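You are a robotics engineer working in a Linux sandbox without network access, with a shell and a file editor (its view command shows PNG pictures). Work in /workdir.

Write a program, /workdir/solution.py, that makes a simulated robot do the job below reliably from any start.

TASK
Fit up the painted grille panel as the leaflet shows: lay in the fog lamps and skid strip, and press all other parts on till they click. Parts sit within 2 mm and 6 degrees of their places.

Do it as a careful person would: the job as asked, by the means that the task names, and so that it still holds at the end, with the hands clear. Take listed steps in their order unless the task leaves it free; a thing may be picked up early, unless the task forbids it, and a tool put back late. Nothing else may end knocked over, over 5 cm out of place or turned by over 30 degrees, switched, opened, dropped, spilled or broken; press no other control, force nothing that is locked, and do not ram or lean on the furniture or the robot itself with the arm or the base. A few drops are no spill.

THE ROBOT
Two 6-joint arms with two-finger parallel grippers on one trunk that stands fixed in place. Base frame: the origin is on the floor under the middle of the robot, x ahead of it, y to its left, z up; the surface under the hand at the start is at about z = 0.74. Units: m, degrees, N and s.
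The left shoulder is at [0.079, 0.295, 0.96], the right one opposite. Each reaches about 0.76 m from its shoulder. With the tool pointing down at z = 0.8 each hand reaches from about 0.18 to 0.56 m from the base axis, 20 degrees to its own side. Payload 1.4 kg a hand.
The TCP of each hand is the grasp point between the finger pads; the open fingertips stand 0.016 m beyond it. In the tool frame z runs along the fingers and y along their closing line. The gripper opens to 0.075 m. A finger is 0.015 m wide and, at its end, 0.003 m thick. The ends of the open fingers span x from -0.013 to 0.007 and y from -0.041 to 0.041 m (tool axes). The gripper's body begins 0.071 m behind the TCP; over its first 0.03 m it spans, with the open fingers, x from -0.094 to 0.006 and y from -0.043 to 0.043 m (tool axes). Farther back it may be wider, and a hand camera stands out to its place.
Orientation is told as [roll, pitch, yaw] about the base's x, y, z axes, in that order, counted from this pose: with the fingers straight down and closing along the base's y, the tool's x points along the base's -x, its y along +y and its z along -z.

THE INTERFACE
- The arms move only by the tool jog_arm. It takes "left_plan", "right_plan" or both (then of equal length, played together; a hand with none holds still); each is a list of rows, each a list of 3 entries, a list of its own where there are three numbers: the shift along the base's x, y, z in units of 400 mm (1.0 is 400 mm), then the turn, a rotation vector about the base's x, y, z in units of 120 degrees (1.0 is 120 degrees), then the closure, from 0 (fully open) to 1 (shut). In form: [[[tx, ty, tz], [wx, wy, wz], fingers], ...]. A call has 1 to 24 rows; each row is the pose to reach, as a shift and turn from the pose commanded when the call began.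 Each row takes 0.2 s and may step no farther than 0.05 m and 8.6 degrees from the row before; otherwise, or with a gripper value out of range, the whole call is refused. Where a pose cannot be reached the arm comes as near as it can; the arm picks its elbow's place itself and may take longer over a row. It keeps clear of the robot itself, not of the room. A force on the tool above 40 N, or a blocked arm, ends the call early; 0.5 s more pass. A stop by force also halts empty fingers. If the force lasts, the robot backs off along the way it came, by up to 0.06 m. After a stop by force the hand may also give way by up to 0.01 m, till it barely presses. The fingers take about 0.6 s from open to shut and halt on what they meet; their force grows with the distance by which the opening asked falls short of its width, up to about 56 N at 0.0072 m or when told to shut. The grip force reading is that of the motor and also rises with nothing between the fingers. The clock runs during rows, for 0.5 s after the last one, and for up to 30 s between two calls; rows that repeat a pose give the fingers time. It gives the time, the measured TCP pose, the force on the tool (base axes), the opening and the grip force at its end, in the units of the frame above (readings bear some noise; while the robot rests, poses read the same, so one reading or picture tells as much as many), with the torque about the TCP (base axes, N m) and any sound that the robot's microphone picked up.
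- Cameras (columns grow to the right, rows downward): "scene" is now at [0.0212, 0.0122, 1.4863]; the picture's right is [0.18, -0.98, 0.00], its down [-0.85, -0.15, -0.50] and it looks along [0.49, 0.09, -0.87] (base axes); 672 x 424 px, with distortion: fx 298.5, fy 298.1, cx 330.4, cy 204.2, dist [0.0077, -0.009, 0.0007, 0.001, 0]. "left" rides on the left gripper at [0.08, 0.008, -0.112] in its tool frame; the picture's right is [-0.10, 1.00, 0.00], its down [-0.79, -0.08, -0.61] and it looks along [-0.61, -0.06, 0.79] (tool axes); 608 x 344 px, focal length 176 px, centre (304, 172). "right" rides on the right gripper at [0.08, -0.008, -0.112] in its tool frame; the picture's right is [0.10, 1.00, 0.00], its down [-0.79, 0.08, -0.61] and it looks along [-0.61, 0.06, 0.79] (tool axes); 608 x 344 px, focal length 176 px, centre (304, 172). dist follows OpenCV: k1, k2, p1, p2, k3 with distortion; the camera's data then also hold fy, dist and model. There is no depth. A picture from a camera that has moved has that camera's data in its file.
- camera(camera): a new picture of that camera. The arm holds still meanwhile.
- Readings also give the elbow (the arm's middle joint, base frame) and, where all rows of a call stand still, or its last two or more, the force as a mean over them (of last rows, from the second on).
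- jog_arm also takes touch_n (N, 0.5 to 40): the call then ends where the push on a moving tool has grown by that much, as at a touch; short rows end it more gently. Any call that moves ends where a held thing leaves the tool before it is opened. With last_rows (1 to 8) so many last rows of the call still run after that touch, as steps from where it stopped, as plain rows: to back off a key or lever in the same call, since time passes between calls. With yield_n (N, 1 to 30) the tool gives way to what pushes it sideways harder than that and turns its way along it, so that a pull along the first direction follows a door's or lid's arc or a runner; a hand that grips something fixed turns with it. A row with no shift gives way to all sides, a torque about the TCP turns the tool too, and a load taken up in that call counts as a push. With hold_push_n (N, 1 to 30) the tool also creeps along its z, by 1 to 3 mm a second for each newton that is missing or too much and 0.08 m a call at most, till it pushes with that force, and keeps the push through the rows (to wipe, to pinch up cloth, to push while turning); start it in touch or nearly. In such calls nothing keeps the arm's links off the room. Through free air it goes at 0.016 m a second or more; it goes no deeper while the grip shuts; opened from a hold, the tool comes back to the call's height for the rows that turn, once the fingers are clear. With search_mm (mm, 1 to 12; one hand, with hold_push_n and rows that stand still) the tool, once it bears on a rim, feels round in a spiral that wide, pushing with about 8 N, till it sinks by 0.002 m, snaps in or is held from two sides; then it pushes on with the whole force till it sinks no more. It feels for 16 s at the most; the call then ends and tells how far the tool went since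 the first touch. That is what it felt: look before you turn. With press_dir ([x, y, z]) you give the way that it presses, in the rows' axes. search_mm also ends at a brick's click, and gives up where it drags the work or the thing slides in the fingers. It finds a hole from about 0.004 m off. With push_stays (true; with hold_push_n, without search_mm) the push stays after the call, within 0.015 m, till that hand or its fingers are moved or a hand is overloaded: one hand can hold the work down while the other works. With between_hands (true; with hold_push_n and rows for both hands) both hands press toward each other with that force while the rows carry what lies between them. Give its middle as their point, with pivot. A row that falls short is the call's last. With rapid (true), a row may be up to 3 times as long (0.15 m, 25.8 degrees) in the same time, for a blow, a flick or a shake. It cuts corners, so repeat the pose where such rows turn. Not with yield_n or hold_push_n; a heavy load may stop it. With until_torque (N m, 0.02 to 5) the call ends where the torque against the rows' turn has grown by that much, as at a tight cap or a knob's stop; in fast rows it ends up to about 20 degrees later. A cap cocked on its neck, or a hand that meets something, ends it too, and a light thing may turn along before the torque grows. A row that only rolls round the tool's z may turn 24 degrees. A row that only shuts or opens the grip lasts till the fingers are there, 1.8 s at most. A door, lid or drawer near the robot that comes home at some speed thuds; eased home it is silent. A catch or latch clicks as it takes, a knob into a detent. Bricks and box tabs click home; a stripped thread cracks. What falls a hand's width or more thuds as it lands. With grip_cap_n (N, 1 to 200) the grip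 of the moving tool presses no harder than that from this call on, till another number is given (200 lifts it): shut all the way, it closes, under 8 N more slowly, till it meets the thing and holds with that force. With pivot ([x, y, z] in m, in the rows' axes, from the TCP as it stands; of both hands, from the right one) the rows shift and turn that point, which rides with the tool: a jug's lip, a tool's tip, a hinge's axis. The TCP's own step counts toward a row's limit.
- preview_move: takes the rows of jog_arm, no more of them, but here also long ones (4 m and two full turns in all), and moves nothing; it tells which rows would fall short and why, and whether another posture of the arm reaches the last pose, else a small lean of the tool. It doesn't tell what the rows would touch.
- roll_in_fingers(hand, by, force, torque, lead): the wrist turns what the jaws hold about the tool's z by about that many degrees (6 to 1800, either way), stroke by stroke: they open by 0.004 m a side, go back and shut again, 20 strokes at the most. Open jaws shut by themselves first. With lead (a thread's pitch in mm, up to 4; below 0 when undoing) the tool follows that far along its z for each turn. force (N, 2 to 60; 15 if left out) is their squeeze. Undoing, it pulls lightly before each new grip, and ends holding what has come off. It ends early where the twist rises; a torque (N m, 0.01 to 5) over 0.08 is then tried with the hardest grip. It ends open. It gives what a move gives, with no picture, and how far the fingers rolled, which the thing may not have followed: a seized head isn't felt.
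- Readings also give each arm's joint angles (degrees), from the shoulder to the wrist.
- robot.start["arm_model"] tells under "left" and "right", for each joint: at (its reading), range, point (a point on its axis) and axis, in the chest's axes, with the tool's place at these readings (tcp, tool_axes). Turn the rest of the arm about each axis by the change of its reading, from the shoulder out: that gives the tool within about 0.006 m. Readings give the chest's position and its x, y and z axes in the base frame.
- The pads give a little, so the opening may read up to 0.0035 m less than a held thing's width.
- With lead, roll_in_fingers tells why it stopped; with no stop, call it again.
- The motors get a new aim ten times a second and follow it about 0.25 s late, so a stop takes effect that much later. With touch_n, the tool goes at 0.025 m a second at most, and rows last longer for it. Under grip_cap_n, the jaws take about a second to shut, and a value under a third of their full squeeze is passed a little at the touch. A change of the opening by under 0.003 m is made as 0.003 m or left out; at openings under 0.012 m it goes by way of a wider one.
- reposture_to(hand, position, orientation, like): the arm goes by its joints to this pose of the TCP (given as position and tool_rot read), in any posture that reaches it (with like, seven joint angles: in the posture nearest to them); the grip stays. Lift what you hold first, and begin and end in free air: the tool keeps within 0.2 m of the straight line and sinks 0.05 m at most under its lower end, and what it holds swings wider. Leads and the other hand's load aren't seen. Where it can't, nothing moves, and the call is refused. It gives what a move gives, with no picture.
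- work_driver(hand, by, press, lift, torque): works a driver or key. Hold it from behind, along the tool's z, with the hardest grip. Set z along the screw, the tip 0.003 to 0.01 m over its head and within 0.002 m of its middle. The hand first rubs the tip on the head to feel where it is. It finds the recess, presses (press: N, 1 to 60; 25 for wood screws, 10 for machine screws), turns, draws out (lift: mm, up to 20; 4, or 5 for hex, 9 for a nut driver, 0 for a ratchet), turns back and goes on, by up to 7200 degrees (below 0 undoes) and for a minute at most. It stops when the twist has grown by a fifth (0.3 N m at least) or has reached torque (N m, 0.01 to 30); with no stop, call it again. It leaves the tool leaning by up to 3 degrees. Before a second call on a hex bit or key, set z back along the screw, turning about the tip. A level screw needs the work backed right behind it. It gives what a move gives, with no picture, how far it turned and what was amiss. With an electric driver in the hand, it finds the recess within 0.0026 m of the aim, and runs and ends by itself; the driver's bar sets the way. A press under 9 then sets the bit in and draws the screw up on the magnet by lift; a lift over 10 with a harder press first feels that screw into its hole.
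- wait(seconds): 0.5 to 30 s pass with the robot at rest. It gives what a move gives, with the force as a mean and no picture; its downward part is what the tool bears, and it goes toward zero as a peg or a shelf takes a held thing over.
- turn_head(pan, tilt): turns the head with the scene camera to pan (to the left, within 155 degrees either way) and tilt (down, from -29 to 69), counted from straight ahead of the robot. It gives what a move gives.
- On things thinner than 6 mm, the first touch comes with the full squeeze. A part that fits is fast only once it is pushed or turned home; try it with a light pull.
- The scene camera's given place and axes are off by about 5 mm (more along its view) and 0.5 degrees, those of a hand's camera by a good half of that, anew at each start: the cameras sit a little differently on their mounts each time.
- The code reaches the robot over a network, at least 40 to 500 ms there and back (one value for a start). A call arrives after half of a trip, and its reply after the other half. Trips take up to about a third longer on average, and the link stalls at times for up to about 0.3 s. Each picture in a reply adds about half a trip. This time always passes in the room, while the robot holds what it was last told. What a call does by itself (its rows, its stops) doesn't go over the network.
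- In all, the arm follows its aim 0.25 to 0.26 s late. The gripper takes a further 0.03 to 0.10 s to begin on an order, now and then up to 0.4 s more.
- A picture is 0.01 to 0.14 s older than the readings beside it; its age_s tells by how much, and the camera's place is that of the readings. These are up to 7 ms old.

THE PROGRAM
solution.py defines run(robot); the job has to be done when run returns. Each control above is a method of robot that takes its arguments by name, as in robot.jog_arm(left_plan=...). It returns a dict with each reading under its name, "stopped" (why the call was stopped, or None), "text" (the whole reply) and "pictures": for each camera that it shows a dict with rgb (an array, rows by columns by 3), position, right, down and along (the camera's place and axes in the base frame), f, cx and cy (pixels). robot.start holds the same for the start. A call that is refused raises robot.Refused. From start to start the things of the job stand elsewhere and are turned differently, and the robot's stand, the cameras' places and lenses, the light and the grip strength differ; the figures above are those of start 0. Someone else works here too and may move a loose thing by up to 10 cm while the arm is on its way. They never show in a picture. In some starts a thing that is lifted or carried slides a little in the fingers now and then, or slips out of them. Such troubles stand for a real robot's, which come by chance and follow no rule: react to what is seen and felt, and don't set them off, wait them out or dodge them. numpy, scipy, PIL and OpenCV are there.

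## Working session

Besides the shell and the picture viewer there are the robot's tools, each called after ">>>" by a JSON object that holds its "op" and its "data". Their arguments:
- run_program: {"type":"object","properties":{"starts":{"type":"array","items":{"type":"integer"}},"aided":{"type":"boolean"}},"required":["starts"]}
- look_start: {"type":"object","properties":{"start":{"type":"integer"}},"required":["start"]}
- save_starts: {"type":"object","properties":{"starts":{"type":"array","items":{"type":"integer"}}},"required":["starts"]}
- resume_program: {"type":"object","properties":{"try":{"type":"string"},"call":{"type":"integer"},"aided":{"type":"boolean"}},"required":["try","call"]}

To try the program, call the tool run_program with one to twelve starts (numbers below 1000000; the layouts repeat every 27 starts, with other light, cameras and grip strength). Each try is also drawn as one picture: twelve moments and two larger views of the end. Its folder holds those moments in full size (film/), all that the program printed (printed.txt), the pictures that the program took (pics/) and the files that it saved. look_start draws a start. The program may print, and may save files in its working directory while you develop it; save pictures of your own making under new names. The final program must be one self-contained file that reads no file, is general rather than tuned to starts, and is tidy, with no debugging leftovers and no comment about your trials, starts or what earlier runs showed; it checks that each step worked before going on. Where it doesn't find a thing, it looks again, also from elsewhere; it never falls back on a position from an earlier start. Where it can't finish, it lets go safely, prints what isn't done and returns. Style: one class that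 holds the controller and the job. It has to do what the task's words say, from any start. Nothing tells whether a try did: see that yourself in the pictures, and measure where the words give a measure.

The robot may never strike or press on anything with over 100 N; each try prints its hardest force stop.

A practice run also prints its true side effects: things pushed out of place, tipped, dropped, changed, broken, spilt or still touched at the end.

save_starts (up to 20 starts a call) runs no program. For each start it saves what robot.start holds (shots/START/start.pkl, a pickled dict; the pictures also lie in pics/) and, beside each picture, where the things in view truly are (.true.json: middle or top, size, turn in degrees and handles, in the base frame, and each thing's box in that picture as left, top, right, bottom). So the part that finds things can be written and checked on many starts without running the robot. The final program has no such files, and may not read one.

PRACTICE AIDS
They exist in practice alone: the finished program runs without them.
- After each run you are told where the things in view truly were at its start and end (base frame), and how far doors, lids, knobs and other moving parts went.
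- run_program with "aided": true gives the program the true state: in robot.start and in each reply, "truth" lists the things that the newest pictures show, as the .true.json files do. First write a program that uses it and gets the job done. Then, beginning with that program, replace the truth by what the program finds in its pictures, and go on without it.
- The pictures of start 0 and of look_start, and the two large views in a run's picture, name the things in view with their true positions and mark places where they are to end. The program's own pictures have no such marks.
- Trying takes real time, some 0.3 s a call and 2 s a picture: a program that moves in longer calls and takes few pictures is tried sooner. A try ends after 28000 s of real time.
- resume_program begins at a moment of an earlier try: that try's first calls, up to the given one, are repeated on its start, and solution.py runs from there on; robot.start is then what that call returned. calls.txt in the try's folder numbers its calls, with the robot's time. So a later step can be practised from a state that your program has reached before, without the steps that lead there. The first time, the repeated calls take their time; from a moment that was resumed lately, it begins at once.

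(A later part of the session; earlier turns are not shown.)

```bash
cd /workdir && sed -n 400,740p src/f_job.py; cat src/z_run.py
```

```text
                return True
        return False

    def get_at(self, kind, fetched=None):
        """Returns the plan for a part, after making way for the fingers if it is awkward to grip where it lies."""
        plan = self.single_out(kind, fetched)
        for _ in range(4):
            if not self.make_way(plan):
                break
            plan = self.single_out(kind, fetched and plan.part)
        if np.isinf(plan.cost):
            raise RuntimeError(f"the {kind.name} is out of reach")
        return plan

    def astride(self, plan):
        """The pose in which the open fingers stand round a part. If they slant, the lower one gets more room."""
        grasp = plan.part.pose @ plan.approach
        return grasp @ shift(y=-4 * MM * grasp[2, 1])

    def hover(self, plan, height):
        """The pose over a part from which the fingers come down round it."""
        grasp = self.astride(plan)
        return backed_off(grasp, height - clearance(self.room.coarse, apply(grasp, fingertips(plan.width + 6 * MM))))

    def sidestep(self, plan):
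        """Where a wall leaves a finger no room to come down, lowers the hand farther out and then closes up."""
        arm, grasp, top = plan.arm, self.astride(plan), apply(plan.part.pose, plan.part.kind.shape.corners)[:, 2].max()
        low = backed_off(grasp, top + 5 * MM - lowest(grasp, fingertips(arm.gap)))
        steps = np.array([0, 2, -2, 4, -4, 6, -6, 8, -8, 10, -10]) * MM
        fingers = apply(low @ shift(y=steps), finger_points(arm.gap + 6 * MM))
        step = steps[np.argmax(clearance(self.room.fine, fingers) > 0)]
        if step:
            self.go(arm, self.hover(plan, 0.004) @ shift(y=step), *low @ shift(y=[step, -0.4 * step]), speed=0.02)

    def feel_table(self, arm, floor):
        """Touches the table to learn the hand's height. Returns whether it got down to it."""
        self.touch_down(arm, floor)
        tips = whole_hand(arm.gap)
        tip = tips[apply(self.tool(arm), tips)[:, 2].argmin()]
        fit = adjust(arm.belief, lambda states: apply(self.tool(arm, states), tip)[:, 2:] + TIP_GIVE - TABLE_Z,
                     sigma=0.4 * MM)
        roomy = clearance(self.room.fine, apply(floor, finger_points(arm.gap + 8 * MM) * [1.3, 1, 1])) > 0
        reached = fit.surprise < 3.5 or roomy and lowest(self.tool(arm), tips) < TABLE_Z + 7 * MM
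        if reached:
            arm.belief = fit
        return reached

    def straddle(self, plan):
        """Lowers the open fingers round a part and, where the hand has room for it, feels the table with them."""
        arm, part, drift = plan.arm, plan.part, np.zeros(2)
        for _ in range(3):
            if not self.sight(arm, part) and self.doubted != len(self.fitted):
                self.doubted = len(self.fitted)  # once is enough: chrome may show no outline from here
                raise RuntimeError(f"the {part.kind.name} isn't where it was seen")
            grasp = self.astride(plan)
            floor = shift(*-drift) @ backed_off(grasp, TABLE_Z - lowest(grasp, whole_hand(arm.gap)))
            self.settle(arm, shift(*-drift) @ self.hover(plan, 0.004), (arm.gap - plan.width) / 5)
            self.sidestep(plan)
            if clearance(self.room.coarse, apply(floor, HAND_POINTS)) < 0.9 * HEADROOM:
                self.settle(arm, backed_off(grasp, max(floor[2, 3] - grasp[2, 3], 0)), 1.3 * MM)
            elif self.feel_table(arm, floor):
                loosen(arm.belief, PART, [2.5 * MM, 2.5 * MM, 0, 0, 0, 0], 1)
                self.sight(arm, part)
            short = difference(self.tool(arm), grasp)[2]
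            if short < 3 * MM:
                return
            drift += 0.5 * difference(self.tool(arm), backed_off(grasp, short))[:2]
            self.go(arm, self.hover(plan, 0.01))
        raise RuntimeError(f"the fingers don't get round the {part.kind.name}")

    def pick(self, plan):
        arm, part, kind = plan.arm, plan.part, plan.part.kind
        low = shift(z=-0.01) @ part.pose @ plan.approach
        spares = [spare for spare in (9 * MM, 12 * MM, 16 * MM)
                  if clearance(self.room.fine, apply(low, finger_points(plan.width + spare + 4 * MM))) > 0]
        self.set_jaws(arm, plan.width + max(spares, default=6 * MM))
        self.take_stock()
        self.travel(arm, self.hover(plan, 0.011))
        yaw_doubt = 8 if part.tilt else 0.3 / kind.length if kind.length else 0
        self.attend(arm, part.pose, middle(part), [3.5, 3.5, 0, 0, 0, yaw_doubt])
        self.straddle(plan)
        grasp = aim = part.pose @ plan.approach
        if plan.seat is None:  # a grip that falls short may flick the part out of reach
            deeper = min(lowest(grasp, fingertips(plan.width)) - TABLE_Z, 4 * MM)
            aim = shift(*grasp[:3, 2] * [4 * MM, 4 * MM, deeper]) @ grasp
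        lift = max(TABLE_Z + MM - lowest(aim, fingertips(arm.gap)), 0)  # fingers that drag on the table don't line up
        self.settle(arm, shift(z=lift) @ aim, 1.3 * MM)
        if lift > 2 * MM:
            self.rise(arm, -lift - 4 * MM)
        self.set_jaws(arm, 0)
        if kind in SLATS and plan.seat is not None and abs(arm.gap + MM - kind.height) < 0.8 * MM:
            self.rolls_due = 1
            raise RuntimeError(f"the {kind.name} lies on its side")
        if arm.gap < EMPTY_GAP or abs(arm.gap + MM - plan.width) > (1.8 * MM if plan.seat is not None else 0.025):
            raise RuntimeError(f"the fingers missed the {kind.name}")
        slip = to_vector(shift(*-PAD) @ inverse(self.tool(arm)) @ grasp @ shift(*PAD)) * [1, 0, 1, 0, 1, 0]
        if plan.seat is None:  # slanting jaws tip what they grip
            upright = self.tool(arm)[2, :3]
            slip[3:] += 0.6 * upright[1] * np.cross([0, 1, 0], upright)
        arm.held, self.sightings = part, others_than(self.sightings, [part])
        self.take_stock()
        self.attend(arm, nudged(inverse(plan.grip), PAD, slip), PAD, GRIP_SIGMA)
        if plan.seat is not None:
            self.sight(arm, part)
        arm.taken_from = self.part_pose(arm)
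        self.rise(arm, 0.015)

    def check_grip(self, arm):
        """Makes sure that the part is still held, and looks where the hand is. Returns whether the panel was seen."""
        if arm.gap < EMPTY_GAP:
            raise RuntimeError(f"the {arm.held.kind.name} slipped out of the fingers")
        return self.look(arm).placed

    def holding_at(self, arm, pose, height=0.0):
        return shift(z=height) @ pose @ inverse(self.in_hand(arm))

    def let_go(self, arm):
        arm.held = None
        self.set_jaws(arm, arm.gap + 0.009)
        if abs(self.tool(arm)[2, 1]) > 0.8:  # the lower finger lies under the part
            self.go(arm, shift(z=-0.011) @ backed_off(self.tool(arm), 0.012), speed=0.03)
        self.rise(arm, 0.035)

    def put_down(self, arm, pose):
        part = arm.held
        self.travel(arm, self.holding_at(arm, pose, 0.02))
        self.check_grip(arm)
        self.touch_down(arm, self.holding_at(arm, pose))
        self.rise(arm, 0.5 * MM)
        part.pose = shift(*difference(self.part_pose(arm), pose)[:2]) @ pose
        self.let_go(arm)
        self.sightings.append([part])
        self.take_stock()

    def dip(self, arm, pose):
        """Sets the held part down at a pose, stirs it round lightly and bears down. Returns how far off it is."""
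        kind = arm.held.kind
        heights = kind.stub + np.array([4, 3, -2]) * MM
        lift = max(heights[0] - difference(self.part_pose(arm), pose)[2], 0)
        self.go(arm, shift(z=lift) @ self.tool(arm), *self.holding_at(arm, pose, heights), speed=0.035)
        rim = joints_for(arm, self.holding_at(arm, pose, heights[-1]))
        give = yielding(rim, self.in_hand(arm)[:3, 3])
        push = max((16 if kind in SLATS else 11) * MM / (give[2] ** 2 @ STIFFNESS), 4)
        self.steer(arm, rim + np.vstack([STIR_FORCES, np.linspace(STIR_FORCES[-1], [0, 0, -push], 3)]) @ give, 0.2)
        self.check_grip(arm)
        return difference(self.part_pose(arm), pose)

    def slide_in(self, arm, pose):
        """Slides the held strip to and fro, and ends where it lies lower. Returns whether its recess stops it."""
        places = [to_vector(inverse(pose) @ self.part_pose(arm))]
        for along in np.copysign(1, places[0][4]) * np.array([0.02, -0.024, 0.02, -0.02]):
            self.go(arm, *[self.holding_at(arm, pose @ shift(x), -6 * MM) for x in (0, along)])
            self.check_grip(arm)
            places.append(to_vector(inverse(pose) @ self.part_pose(arm)))
            slid, _, risen = (places[-1] - places[-2])[:3]
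            if len(places) > 2 and abs(slid) < 9 * MM and risen < MM:
                return True
        return False

    def sink_in(self, arm, pose, lenience):
        """Pushes a held part that has begun to go in on down. Returns whether it is then in its seat."""
        kind, first = arm.held.kind, difference(self.part_pose(arm), pose)
        if first[2] > 0.9 * kind.stub or kind is SKID_STRIP and not self.slide_in(arm, pose):
            return False
        self.go(arm, shift(z=-difference(self.part_pose(arm), pose)[2] - 2 * MM) @ self.tool(arm), speed=0.035)
        self.check_grip(arm)
        if kind is SKID_STRIP:
            return out_of_line(kind, self.part_pose(arm), pose) < 3.3 * MM * lenience
        errors = np.array([first, difference(self.part_pose(arm), pose)])
        deep = errors[:, 2].min() < 0.35 * kind.stub * lenience
        centred = np.abs(errors[:, :2] @ unit(self.tool(arm)[:2, 1])).max() < 2.2 * MM * lenience
        return deep and centred and norm(errors[1, :2]) < 6.5 * MM

    def insert(self, plan):
        """Dips the held part at its seat, and at points round it, until it sinks in."""
        arm, kind, clicks = plan.arm, plan.part.kind, self.clicks
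        self.travel(arm, self.holding_at(arm, plan.end, kind.stub + 0.016))
        self.check_grip(arm)
        self.go(arm, self.holding_at(arm, plan.end, kind.stub + 0.005))
        if not self.check_grip(arm):
            raise RuntimeError(f"the seat of the {kind.name} isn't in sight")
        drift = 0.3 * difference(self.part_pose(arm), plan.end) * [1, 1, 0, 0, 0, 1]
        closing, unloaded = turn("z", heading(self.tool(arm)[:, 1])), arm.belief
        for dip in range(14):
            arm.belief = deepcopy(unloaded)
            aim = shift(*apply(closing, DIP_SPREAD * dip**0.5 * turn("z", 2.4 * dip)[:3, 1])) @ plan.end
            error = self.dip(arm, nudged(aim, aim[:3, 3], -drift))
            drift += 0.2 * error * [1, 1, 0, 0, 0, 1] / max(norm(error[:2]) / (4 * MM), 1)
            if self.sink_in(arm, plan.end, 1 + 0.05 * dip) or self.clicks > clicks:
                return
        self.rolls_due = 2 * (kind in SLATS)  # a slat looks the same upside down
        raise RuntimeError(f"the {kind.name} doesn't go in")

    def click_due(self):
        return self.clicks < sum(part.kind.clicks for part in self.fitted)

    def push_home(self, part):
        if not self.click_due():
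            return
        opening = 0.047 if part.kind is LAMP_RING else 0.0
        self.take_stock()
        arm, tool = plan_press(self.arms, self.room, part, opening)
        self.set_jaws(arm, opening)
        self.travel(arm, shift(z=0.014) @ tool)
        self.look(arm)
        self.settle(arm, shift(z=0.009) @ tool, 2 * MM)
        self.touch_down(arm, tool)
        self.press(arm)
        self.rise(arm, 0.02)

    def is_home(self, plan, lenience):
        """Whether the last part has clicked or, if it is the strip, is seen to lie in its recess."""
        arm, part = plan.arm, plan.part
        if part.kind is not SKID_STRIP:
            return not self.click_due()
        self.attend(arm, plan.seat, middle(part), [2, 2.5, 1.5, 0, 0, 0.6])
        seen = self.sight(arm, part)
        error, part.pose = out_of_line(part.kind, part.pose, plan.seat), plan.seat
        return seen and error < 2.3 * MM * lenience

    def take_back(self, plan):
        """Grips the last part again, where it was let go or else where it sits when it is home."""
        arm = plan.arm
        for grasp in (plan.left_at, plan.end @ plan.grip):
            self.set_jaws(arm, plan.width + 0.011)
            self.travel(arm, shift(z=0.025) @ grasp)
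            self.look(arm, plan.part)
            for height in (0.015, 0):
                self.settle(arm, shift(z=height) @ grasp, 1.3 * MM)
            self.set_jaws(arm, 0)
            if arm.gap > EMPTY_GAP:
                break
        arm.held = self.fitted.pop()
        self.attend(arm, inverse(plan.grip), PAD, GRIP_SIGMA)
        self.take_stock()

    # The job

    def open_seats(self, kind):
        taken = [part.pose for part in of_kind(self.fitted, kind)]
        return [seat for seat in self.panel @ kind.seats if not any(np.allclose(seat, pose) for pose in taken)]

    def far_parts(self):
        """The parts that will be hard to get at once the panel is fitted up. Some may be hidden behind it."""
        for side in (-1, 1):
            spots = apply(self.panel, [(side * x, y, TABLE_Z - PANEL_Z)
                                       for x in np.linspace(0, 0.24, 9) for y in (0.13, 0.15)])
            self.view_spots(spots, np.ones(len(spots)), self.arms)
        seated = [(kind.shape, seat) for kind in LEAFLET for seat in self.open_seats(kind)]
        room = make_room(self.fixed_bodies() + seated, self.ground, self.table, [])
        return [part for part in self.loose if trouble_to_grip(self.arms, room, part, part.pose[None]) > 110]

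    def fetch(self, part):
        plan = self.get_at(part.kind, part)
        self.pick(plan)
        self.put_down(plan.arm, plan.end)

    def roll(self, part):
        """Rolls a slat onto its next face, the same way round as before, or else brings it to where that is easy."""
        sense = np.copysign(1, part.pose[:3, 0] @ self.roll_axis)
        plan = plan_roll(self.arms, self.room, part, sense)
        if plan.cost > 260:
            self.fetch(part)
            return
        self.pick(plan)
        self.put_down(plan.arm, plan.end)
        self.rolls_due, self.roll_axis = self.rolls_due - 1, sense * plan.end[:3, 0]

    def lay_in(self, kind):
        """Takes one part of a kind to a seat, putting it down for a better grip on the way if need be."""
        for _ in range(4):
            if self.rolls_due:
                self.roll(self.single_out(kind).part)
        for _ in range(4):
            plan = self.get_at(kind)
            self.pick(plan)
            if plan.seat is not None:
                self.insert(plan)
                plan.part.pose, plan.left_at, plan.arm.held = plan.seat, self.tool(plan.arm), None
                self.fitted.append(plan.part)
                return plan
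            self.put_down(plan.arm, plan.end)
        raise RuntimeError(f"the {kind.name} can't be gripped as its seat needs")

    def free_hands(self):
        for arm in self.arms:
            if arm.held and arm.gap > EMPTY_GAP:
                self.rise(arm, 0.03)
                self.put_down(arm, arm.taken_from)
            elif not arm.parked:
                self.let_go(arm)
        self.take_stock()

    def report(self, trouble):
        """Tells of a mishap, and keeps the pose that led to it so that the next plan avoids it."""
        print(f"Trouble: {trouble}.")
        self.failures.append(self.attempt)

    def persist(self, step, *arguments):
        """Does a step, trying again in another way after each mishap."""
        for attempt in range(8):
            try:
                if attempt:
                    self.free_hands()
                return step(*arguments)
            except (RuntimeError, ValueError) as trouble:
                self.report(trouble)
        raise RuntimeError("too many mishaps")

    def fit(self, kind):
        """Lays a part in and presses it home. One that isn't home then is taken out and laid in anew."""
        for lenience in (1, 1.4, 1.8):
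            plan = self.persist(self.lay_in, kind)
            self.persist(self.free_hands)
            self.persist(self.push_home, plan.part)
            if self.persist(self.is_home, plan, lenience):
                return
            self.report(f"the {kind.name} isn't home")
            self.persist(self.take_back, plan)
            self.persist(self.free_hands)
        raise RuntimeError(f"the {kind.name} doesn't go home")

    def run(self):
        try:
            self.persist(self.survey)
            for arm in self.arms:
                self.persist(self.calibrate, arm)
            for part in self.persist(self.far_parts):
                try:
                    self.persist(self.fetch, part)
                except RuntimeError:
                    self.persist(self.free_hands)
            for kind in LEAFLET:
                for _ in kind.seats:
                    self.fit(kind)
        except RuntimeError:
            self.persist(self.free_hands)
            names = [kind.name for kind in LEAFLET for _ in kind.seats]
            print("Not done:", ", ".join(names[len(self.fitted) - self.click_due():]))
        for arm in self.arms:
            self.persist(self.park, arm)


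def run(robot):
    try:
        GrilleFitter(robot).run()
    except RuntimeError:
        print("Not done: the hands couldn't be taken clear.")
```

```bash
cd /workdir && cat src/d_plan.py
```

```text
# Planning. The room is a map of heights; a plan is one carry, with one hand and one grip.

MAP_CELL, MAP_CORNER, MAP_SIZE = 1.5 * MM, np.array([0.0, -0.9]), (700, 1200)
MAP_POINTS = np.dstack([*(np.indices(MAP_SIZE).T * MAP_CELL + MAP_CORNER).T, np.full(MAP_SIZE, TABLE_Z)])
PLATFORM = make_shape([], [(prism(oblong(344, 896), 800, 875), BLACK)])
PLATFORM_LOW, PLATFORM_HIGH = np.array([-1, -0.44, 0.8]), np.array([0.166, 0.44, 0.875])
FINGER_LENGTH = FINGER_SECTIONS[0][0] * MM
PAD = np.array([0.5, 0, 13]) * MM
PADS_DOWN = FINGERS_DOWN @ shift(*-PAD)
WIDEST, LONGEST_REACH = 0.075, 0.76
HEADROOM = 4 * MM  # that the gripper's body keeps over everything but the bare table
STOPOVER_COST = 25


def finger_points(gap):
    """Points on the outside of both fingers, in the tool's frame."""
    sections = np.array(FINGER_SECTIONS)[::-1]
    levels = [16.9, 12, 5, -3, -11, -20, -32, -46, -66]
    back, front, inner, outer = (np.interp(levels, sections[:, 0], column) for column in sections.T[1:])
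    around = [(front, inner), (front, outer), ((front + back) / 2, 0.8 * outer), (back, inner + 2.5)]
    half = min(gap, WIDEST) / 2 / MM
    return np.vstack([np.column_stack([x, side * (y + half), levels]) for side in (1, -1) for x, y in around]) * MM


def fingertips(gap):
    return finger_points(gap)[::9]


def hand_points():
    """Points on the gripper's body, the wrist and the hand camera, in the tool's frame."""
    profile = [(6, -101), (6, -71), (-25, -71), (-55, -71), (-84, -44), (-100, -56), (-110, -72), (-104, -101)]
    body = [(x, y, z) for x, z in profile for y in np.linspace(-43, 43, 5)]
    wrist = prism(circle(70, -44)[::3], -135, -175)
    camera = prism([(x, y) for x in (-13, 0, 13) for y in (-16, 0, 16)], -22, 0)
    return np.vstack([body, wrist, apply(shift(80, 0, -112) @ turn("y", -38 * DEG), camera)]) * MM


HAND_POINTS = hand_points()
SIGHT_LINE = np.linspace([0.08, 0, -0.112], PAD, 13)[:-1]


def whole_hand(gap):
    return np.vstack([finger_points(gap), HAND_POINTS])


def backed_off(tool, height):
    """A tool pose raised in the plane of its fingers, so that slanting ones pass what lies beside them."""
    up = [0, 0, 1] - tool[2, 1] * tool[:3, 1]
    return shift(*up * height / up[2]) @ tool


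def platform_gap(points):
    return np.maximum(points - PLATFORM_HIGH, PLATFORM_LOW - points).max(-1).min(-1)


def map_cells(points):
    cells = np.clip((points[..., :2] - MAP_CORNER) / MAP_CELL + 0.5, 0, np.subtract(MAP_SIZE, 1)).astype(np.int32)
    return cells[..., 0], cells[..., 1]


def grown(mask, radius):
    return cv2.distanceTransform(np.uint8(~mask), cv2.DIST_L2, 3) * MAP_CELL <= radius


def make_room(bodies, ground, table, failures):
    """The heights of some bodies (fine), the same with the table and a margin (coarse), and the poses that failed."""
    heights = ground.copy()
    solids = [apply(pose, solid) for shape, pose in bodies for solid in shape.solids]
    for solid in sorted(solids, key=lambda corners: corners[:, 2].max()):
        cv2.fillConvexPoly(heights, cv2.convexHull(np.column_stack(map_cells(solid)[::-1])), solid[:, 2].max())
    coarse = np.maximum(cv2.dilate(heights, np.ones((17, 17), np.uint8)), TABLE_Z - HEADROOM)
    return SimpleNamespace(fine=heights, coarse=coarse, table=table, failures=failures,
                           random=np.random.default_rng(len(failures)))


def clearance(heights, points):
    return (points[..., 2] - heights[map_cells(points)]).min(-1)


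def lowest(pose, points):
    return apply(pose, points)[..., 2].min(-1)


def heading(vectors):
    return np.arctan2(vectors[..., 1], vectors[..., 0])


def reach_to(points):
    return np.min([norm(points[..., :2] - shoulder[:2, 3]) for shoulder in SHOULDER.values()], 0)


def lying(kind, x, y, yaw, tilt):
    """Pose of a part on the table, with its middle over x and y."""
    rest = turn("x", tilt) @ shift(z=-kind.height / 2)
    return shift(x, y, TABLE_Z - lowest(rest, kind.shape.corners)) @ turn("z", yaw) @ rest


def pose_costs(arm, room, tools, widths):
    """How awkward it is to bring the tool down into each of these poses; infinite where it cannot be done."""
    costs, widths = np.full(len(tools), np.inf), np.broadcast_to(widths, len(tools))
    chosen = np.flatnonzero(tools[:, 2, 2] < -0.45)
    for rise in (0.04, -0.012, 0):
        joints = joints_for(arm, shift(z=rise) @ tools[chosen])
        slack = np.minimum(joints - JOINT_LOW, JOINT_HIGH - joints) / DEG
        chosen, joints, slack = (values[slack.min(1) > 3] for values in (chosen, joints, slack))
    tools, read = tools[chosen], SHOULDER[arm.name] @ forward(joints)
    lean = np.arccos(np.minimum(-tools[:, 2, 2], 1)) / DEG
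    cost = (lean / 15) ** 2 + np.maximum(lean - 38, 0) + 120 * np.abs(tools[:, 2, 1])
    cost += (np.maximum(60 - joints[:, 2] / DEG, 0) / 7) ** 2 + 0.5 * np.maximum(10 - slack.min(1), 0)
    headroom = clearance(room.coarse, apply(tools, HAND_POINTS)) / MM
    cost += np.where(headroom < HEADROOM / MM, np.inf, np.maximum(15 - headroom, 0))
    cost += 12 * (clearance(room.fine, apply(tools, SIGHT_LINE)) < 3 * MM)
    for width in np.unique(widths[chosen]):
        same = widths[chosen] == width
        points = np.vstack([whole_hand(width + 10 * MM), SIGHT_LINE])
        gap = np.minimum(platform_gap(apply(tools[same], points)) + 3 * MM,
                         platform_gap(apply(read[same], points))) / MM
        cost[same] += np.interp(gap, [2, 9, 30], [110, 32, 0], left=np.inf)
        for spare, penalty in ((-2, 90), (2, 150), (7, 30), (13, 10), (22, 3)):
            points = apply(tools[same], finger_points(width + spare * MM))
            cost[same] += penalty * (clearance(room.fine, points) < 0.5 * MM)
        cost[same] += np.where(lowest(tools[same], fingertips(width)) < TABLE_Z + 0.5 * MM, np.inf, 0)
    for name, failed in room.failures:
        alike = np.exp(-(norm((tools - failed)[:, :3, 0]) / 0.4) ** 2) * (norm((tools - failed)[:, :2, 3]) < 0.025)
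        cost += 30 * (name == arm.name) * alike
    costs[chosen] = cost
    return costs


def best_pose(arms, costs, tools):
    """The hand and the pose of least cost, from a row of costs for each arm."""
    hand, index = np.unravel_index(np.argmin(costs), np.shape(costs))
    if np.isinf(costs[hand][index]):
        raise RuntimeError("neither hand can get there")
    return arms[hand], tools[index]


def plan_view(arms, room, spots, weights):
    """The hand and its pose whose camera shows the most of some spots on the table, from near and steeply above."""
    count, uniform = 1500, room.random.uniform
    tools = turn("z", uniform(-3, 3, count)) @ turn("y", uniform(-0.6, 0.3, count))
    tools = tools @ turn("x", uniform(-0.8, 0.8, count) ** 3) @ FINGERS_DOWN
    rays = unit(np.column_stack([uniform(-0.7, 0.7, count), uniform(-0.8, -0.3, count), np.ones(count)]))
    ahead = (tools @ arms[0].mount @ shift(*rays.T * uniform(0.15, 0.3, count)))[:, :3, 3]
    tools = shift(*(room.random.choice(spots, count, p=weights / weights.sum()) - ahead).T) @ tools
    tools = tools[clearance(np.maximum(room.coarse, PANEL_Z), apply(tools, finger_points(WIDEST))) > 0.02]
    costs = np.array([pose_costs(arm, room, tools, arm.gap) + 30 * arm.parked for arm in arms])
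    for hand, index in np.argwhere(np.isfinite(costs)):
        camera = tools[index] @ arms[hand].mount
        across, down, depth = apply(inverse(camera), spots).T
        lines = camera[:3, 3] - spots
        between = spots[:, None] + lines[:, None] * np.linspace(0.15, 0.9, 12)[:, None] ** 2
        shown = (np.abs(across) < 1.4 * depth) & (down > -0.9 * depth) & (down < -0.2 * depth)
        shown &= (clearance(room.fine, between) > 0) & (platform_gap(between) > 0.01)
        worth = np.clip(3 * unit(lines)[:, 2] - 1.7, 0, 1) * np.sqrt(0.17 / np.maximum(depth, 0.17))
        costs[hand, index] -= 300 * np.average(shown * worth, weights=weights)
    return best_pose(arms, costs, tools)


def plan_press(arms, room, part, opening):
    """The hand and its pose whose fingertips bear best on a part in its seat."""
    kind = part.kind
    hands = (turn("z", np.arange(0, 360, 15) * DEG)[:, None] @ turn("y", np.arange(-48, 13, 3) * DEG)).reshape(-1, 4, 4)
    hands = hands @ FINGERS_DOWN
    hands = hands @ shift(np.clip(hands[:, 2, 0] / 0.1, -1, 1) * 5 * MM, 0, -FINGER_LENGTH)
    tools = (part.pose @ shift(kind.spots, 0, kind.height)[:, None] @ hands).reshape(-1, 4, 4)
    costs = []
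    for arm in arms:
        softness = np.square(yielding(joints_for(arm, tools))[:, 2]) @ STIFFNESS / MM
        costs.append(pose_costs(arm, room, shift(z=5 * MM) @ tools, opening) + 3 * arm.parked
                     + 8 * np.maximum(softness - 5, 0) + np.repeat(np.abs(kind.spots) / 0.018, len(hands)) ** 3)
    return best_pose(arms, costs, tools)


def flat_grips(kind, tilt):
    """Tool poses in the part's frame, with the width between the jaws and a cost for each."""
    grips = []
    for across, width, cost in ((shift(), kind.width, 0), (turn("z", 90 * DEG), kind.length, 25 * (kind.length > 0.06)),
                                (turn("x", 90 * DEG), kind.height, 15), (turn("x", -90 * DEG), kind.height, 15)):
        for from_end in (0.025, 0.055, 0.085) if kind in SLATS else (kind.length / 2,):
            along = min(from_end - kind.length / 2, 0)
            for pitch in np.arange(-180, 180, 4) * DEG if 0 < width < WIDEST else ():
                hand = across @ turn("y", pitch) @ PADS_DOWN
                level = kind.sunk + 2.5 * MM - lowest(hand, fingertips(0))
                if across[2, 2] < 0.5:
                    level = kind.height / 2
                elif tilt or abs(pitch) > 45 * DEG:
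                    level = kind.sunk + min(5 * MM if tilt < np.pi else MM, 0.35 * (kind.height - kind.sunk))
                if tilt or hand[2, 2] < -0.45 and across[2, 2] > 0.5:
                    grips.append((shift(along, 0, level) @ hand, width, cost + (along / 0.03) ** 2))
    return [np.array(column) for column in zip(*grips)]


def leaning_hands(room, part, count):
    """Tool poses about the pads that mostly lean away from a shoulder, toward a part."""
    uniform = room.random.uniform
    bearings = room.random.choice([heading((part.pose - shoulder)[:, 3]) for shoulder in SHOULDER.values()], count)
    leans = uniform(max(4.7 * (reach_to(middle(part)) - part.kind.length / 2 - 0.58), -0.5), 1.05, count)
    rolls = uniform(-2.1, 2.1, count)
    return turn("z", bearings + uniform(-1.2, 1.2, count) ** 3) @ turn("y", -leans) @ turn("z", rolls) @ PADS_DOWN


def skew_grips(arms, room, part):
    """Grips that take a part by its edges. They only serve to fetch it from where no flat grip reaches."""
    kind, uniform, count = part.kind, room.random.uniform, 50000
    hands = leaning_hands(room, part, count)
    facing, slant = heading(hands[..., 1]) - 90 * DEG, np.arcsin(np.abs(hands[:, 2, 1]))
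    twist = ((facing - heading(part.pose[:, 0]) + 45 * DEG) % (90 * DEG) - 45 * DEG) * bool(kind.length or part.tilt)
    sides = turn("z", facing - twist)
    if kind.length > 0.1:
        hands, twist = turn("z", -twist) @ hands, 0
    x, y, z = apply(inverse(sides) @ part.pose, kind.shape.corners[ConvexHull(kind.shape.corners).vertices]).T
    walls = [y < y.min(0) + 1.6 * MM, y > y.max(0) - 1.6 * MM]
    foot, top = np.where(walls, z, 1).min(1).max(0), np.where(walls, z, 0).max(1).min(0)
    breadth = np.ptp(y, axis=0)
    widths = (breadth / np.cos(slant) + np.ptp(x, axis=0) * np.abs(twist) / 2).round(3)
    # The upper fingertip has to get below the top edge while the lower one stays above the table.
    tips = lowest(hands, fingertips(0))
    highest = top - breadth / 2 * np.tan(slant) - tips - 4 * MM
    level = np.maximum(np.minimum(highest - 3 * MM, (foot + top) / 2),
                       TABLE_Z + 0.5 * MM - tips + (widths / 2 + 3 * MM) * np.sin(slant))
    level += np.maximum(highest - level, 0) * uniform(0, 1, count)
    leeway = np.maximum(np.ptp(x, axis=0) / 2 - 0.01, 0) * bool(kind.length)
    along = uniform(-1, 1, count) * (leeway + 0.01)
    tools = sides @ shift(np.average(x, 0, walls[0]) + along, y.min(0) + breadth / 2, level) @ inverse(sides) @ hands
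    extra = 40 + (twist * max(kind.length, 0.03) / (2.5 * MM)) ** 2 + (along / 0.03) ** 2
    extra += (np.maximum(np.abs(along) - leeway, 0) / (1.3 * MM)) ** 2
    extra += np.where(widths > WIDEST - 8 * MM, np.inf, 2 * np.maximum((level - highest) / MM + 3.5, 0) ** 2)
    chosen = np.flatnonzero(extra < 400)
    costs = extra[chosen] + np.min([pose_costs(arm, room, tools[chosen], widths[chosen]) for arm in arms], 0)
    return [column[chosen[np.argsort(costs)[:10]]] for column in (inverse(part.pose) @ tools, widths, extra)]


def grip_costs(arms, room, grips, widths, poses, slant):
    """For each row of like poses of a part, each arm and each grip: the least cost, and the pose that has it.

    slant: how far the closing line of each grip may be from level, as a sine.
    """
    tools = poses[:, :, None] @ grips
    usable = np.abs(tools[..., 2, 1]) < slant
    costs = np.full((len(arms), *usable.shape), np.inf)
    costs[:, usable] = [pose_costs(arm, room, tools[usable], np.broadcast_to(widths, usable.shape)[usable])
                        for arm in arms]
    costs = costs.swapaxes(0, 1)
    return costs.min(2), poses[np.arange(len(poses))[:, None, None], costs.argmin(2)]


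def trouble_to_grip(arms, room, part, poses):
    """How awkward the best flat grip on a part is, for each of some poses of it."""
    costs = grip_costs(arms, room, *flat_grips(part.kind, part.tilt)[:2], poses[:, None] @ part.kind.turns, 0.05)[0]
    return np.minimum(costs.min((1, 2)), 200) + 1000 * np.maximum(reach_to(poses[:, :3, 3]) - 0.62, 0)


def ways_to_ease(arms, room, part):
    """Some shifts of a part, and how much easier each makes it to grip."""
    ways = turn("z", np.arange(120) * 3 * DEG)[:, :3, 0] * np.resize([0.018, 0.04, 0.07], (120, 1))
    trouble = trouble_to_grip(arms, room, part, shift(*np.vstack([ways, np.zeros(3)]).T) @ part.pose)
    return ways, trouble[-1] - trouble[:-1]


def ways_apart(block, parts):
    """Short shifts of the block, square to its sides, and how much room each makes for some parts."""
    ways = 0.037 * (block.pose @ turn("z", np.arange(4) * 90 * DEG))[:, :3, 0]
    return ways, 3 * ways @ sum(unit(middle(block) - middle(part)) for part in parts) / MM


def plan_shove(arms, room, part, ways, gains):
    """A hand and the poses of its shut fingers that slide a thing along the best of some ways, if any is worth it.

    A ring is hooked from inside.
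    """
    kind, uniform, count = part.kind, room.random.uniform, 40000
    aims, corners = unit(ways), apply(part.pose, kind.shape.corners)
    swept = apply(part.pose, kind.shape.points) + np.multiply.outer(np.linspace(0.2, 1, 5), ways)[:, :, None]
    gains = gains - 3000 * ((room.fine > 0) | ~room.table)[map_cells(swept)].mean((0, 2))
    if gains.max() <= 10:
        return None
    picks = room.random.choice(np.flatnonzero(gains > 10), count)
    backs = np.full(len(aims), -0.023) if kind is LAMP_RING else ((middle(part) - corners) @ aims.T).max(0)
    gaps, levels = uniform(0.011, 0.022, count), uniform(TABLE_Z + 6 * MM, corners[:, 2].max() - 3 * MM, count)
    places = middle(part) - aims[picks] * (backs[picks] + gaps)[:, None]
    starts = shift(*places.T[:2], levels) @ leaning_hands(room, part, count)
    touches = shift(*aims[picks].T * (gaps - 5 * MM)) @ starts
    routes = np.stack([starts, touches, shift(*ways[picks].T) @ touches], 1)
    # The fingers push best with their flat front, and low down.
    extra = 8 * norm(starts[:, :3, 0] - aims[picks]) + (2 * (levels - TABLE_Z) + gaps) / MM - gains[picks]
    costs = extra + np.array([sum(pose_costs(arm, room, routes[:, k], 0.0) for k in (0, 2)) / 5 for arm in arms])
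    around = make_room(bodies_of([part]), room.fine, room.table, []).fine
    for index in np.argsort(costs.min(0))[:np.isfinite(costs.min(0)).sum()]:
        fingers = apply(routes[index], finger_points(3 * MM))
        if min(clearance(around, fingers[0]), *clearance(room.fine, fingers)) > 0:
            return arms[costs[:, index].argmin()], routes[index]
    return None


def free_places(room, kind, tilt):
    """Some poses in which a part can be put down in between."""
    random = room.random
    x, y, yaw = random.uniform(0.23, 0.62, 4000), random.normal(0, 0.28, 4000), random.uniform(0, 7, 4000)
    poses = lying(kind, x, y, yaw, tilt)
    free = room.table & ~grown(room.fine > 0, 0.025)
    return poses[free[map_cells(apply(poses, kind.shape.points[::5]))].all(1)][:80]


def plan_carry(arms, room, part, seat, stopover=None):
    """The first carry of the easiest way to bring a part to a seat.

    stopover: whether the part is put down on the way; if this is left out, it is where that helps.
    A part that has been knocked over is first put down so that it comes to rest the right way up.
    """
    kind, fallen = part.kind, bool(part.fallen and part.tilt)
    leans = shift(z=-lowest(kind.leans, kind.shape.corners)) @ kind.leans
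    lift = shift(z=(5 if part.tilt else 3) * MM)
    grips, widths, extra = flat_grips(kind, part.tilt)
    seating, seated = grip_costs(arms, room, grips, widths,
                                 lift @ seat @ (kind.turns[:, None] @ leans).reshape(1, -1, 4, 4), 1)
    # The hand's camera should not see the panel edge-on.
    seating += 250 * np.maximum(0.3 - (seated @ grips)[..., 2, :3] @ unit(SIGHT_LINE[0] - PAD), 0)
    costs, poses = grip_costs(arms, room, grips, widths, part.pose @ kind.turns[None], 0.05)
    totals, ends = costs + extra + seating, inverse(lift) @ seated
    may_help = totals.min() > min(STOPOVER_COST + (seating + extra).min() + costs.min(), 80)
    if fallen or stopover or stopover is None and may_help:
        flat = len(grips)
        if (costs + extra).min() > 50:
            grips, widths, extra = map(np.concatenate, zip((grips, widths, extra), skew_grips(arms, room, part)))
        tilts = [part.tilt, *np.maximum(kind.tilts[:fallen], part.tilt - 80 * DEG)]
        places = np.vstack([[part.pose], *(free_places(room, kind, tilt) for tilt in tilts)])
        costs, poses = grip_costs(arms, room, grips, widths, places[:, None] @ kind.turns,
                                  0.05 + (np.arange(len(grips)) >= flat))
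        detour = STOPOVER_COST + 15 * (norm((places - seat)[:, :2, 3]) + norm((places - part.pose)[:, :2, 3]))
        detour += 100 * fallen * np.isclose(places[:, 2, 2], part.pose[2, 2])
        # What it costs to end a carry at the seat (row 0) or at a place, with all that is still to do from there.
        onward, ends = np.full(costs.shape, np.inf), poses.copy()
        onward[:1, :, :flat], ends[:1, :, :flat] = seating, inverse(lift) @ seated
        for _ in range(2):
            onward[1:] = (costs + (detour + (costs + extra + onward.min(0)).min((1, 2)))[:, None, None])[1:]
        totals = costs[0] + extra + onward
        totals[0] += 500 if fallen or stopover else 0
    goal, hand, grip = np.unravel_index(totals.argmin(), totals.shape)
    return SimpleNamespace(cost=totals.min(), reach=costs[0].min(), arm=arms[hand], part=part, grip=grips[grip],
                           width=widths[grip], approach=inverse(part.pose) @ poses[0, hand, grip] @ grips[grip],
                           end=ends[goal, hand, grip], seat=None if goal else seat)


def plan_roll(arms, room, part, sense):
    """A carry that sets a slat down so far tipped about its length that it falls on its next face."""
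    kind = part.kind
    grips, _, extra = flat_grips(kind, 0)
    grips = shift(z=4.5 * MM) @ np.vstack(kind.turns[:, None] @ grips)  # its edge has to reach the table first
    places = np.vstack([[part.pose], free_places(room, kind, sense * 60 * DEG)])
    costs = grip_costs(arms, room, grips, kind.height, places[:, None], 1)[0]
    totals = costs[0] + np.tile(extra, 2) + costs[1:]
    goal, hand, grip = np.unravel_index(totals.argmin(), totals.shape)
    return SimpleNamespace(cost=totals.min(), arm=arms[hand], part=part, grip=grips[grip], width=kind.height,
                           approach=grips[grip], end=places[1 + goal], seat=None)
```

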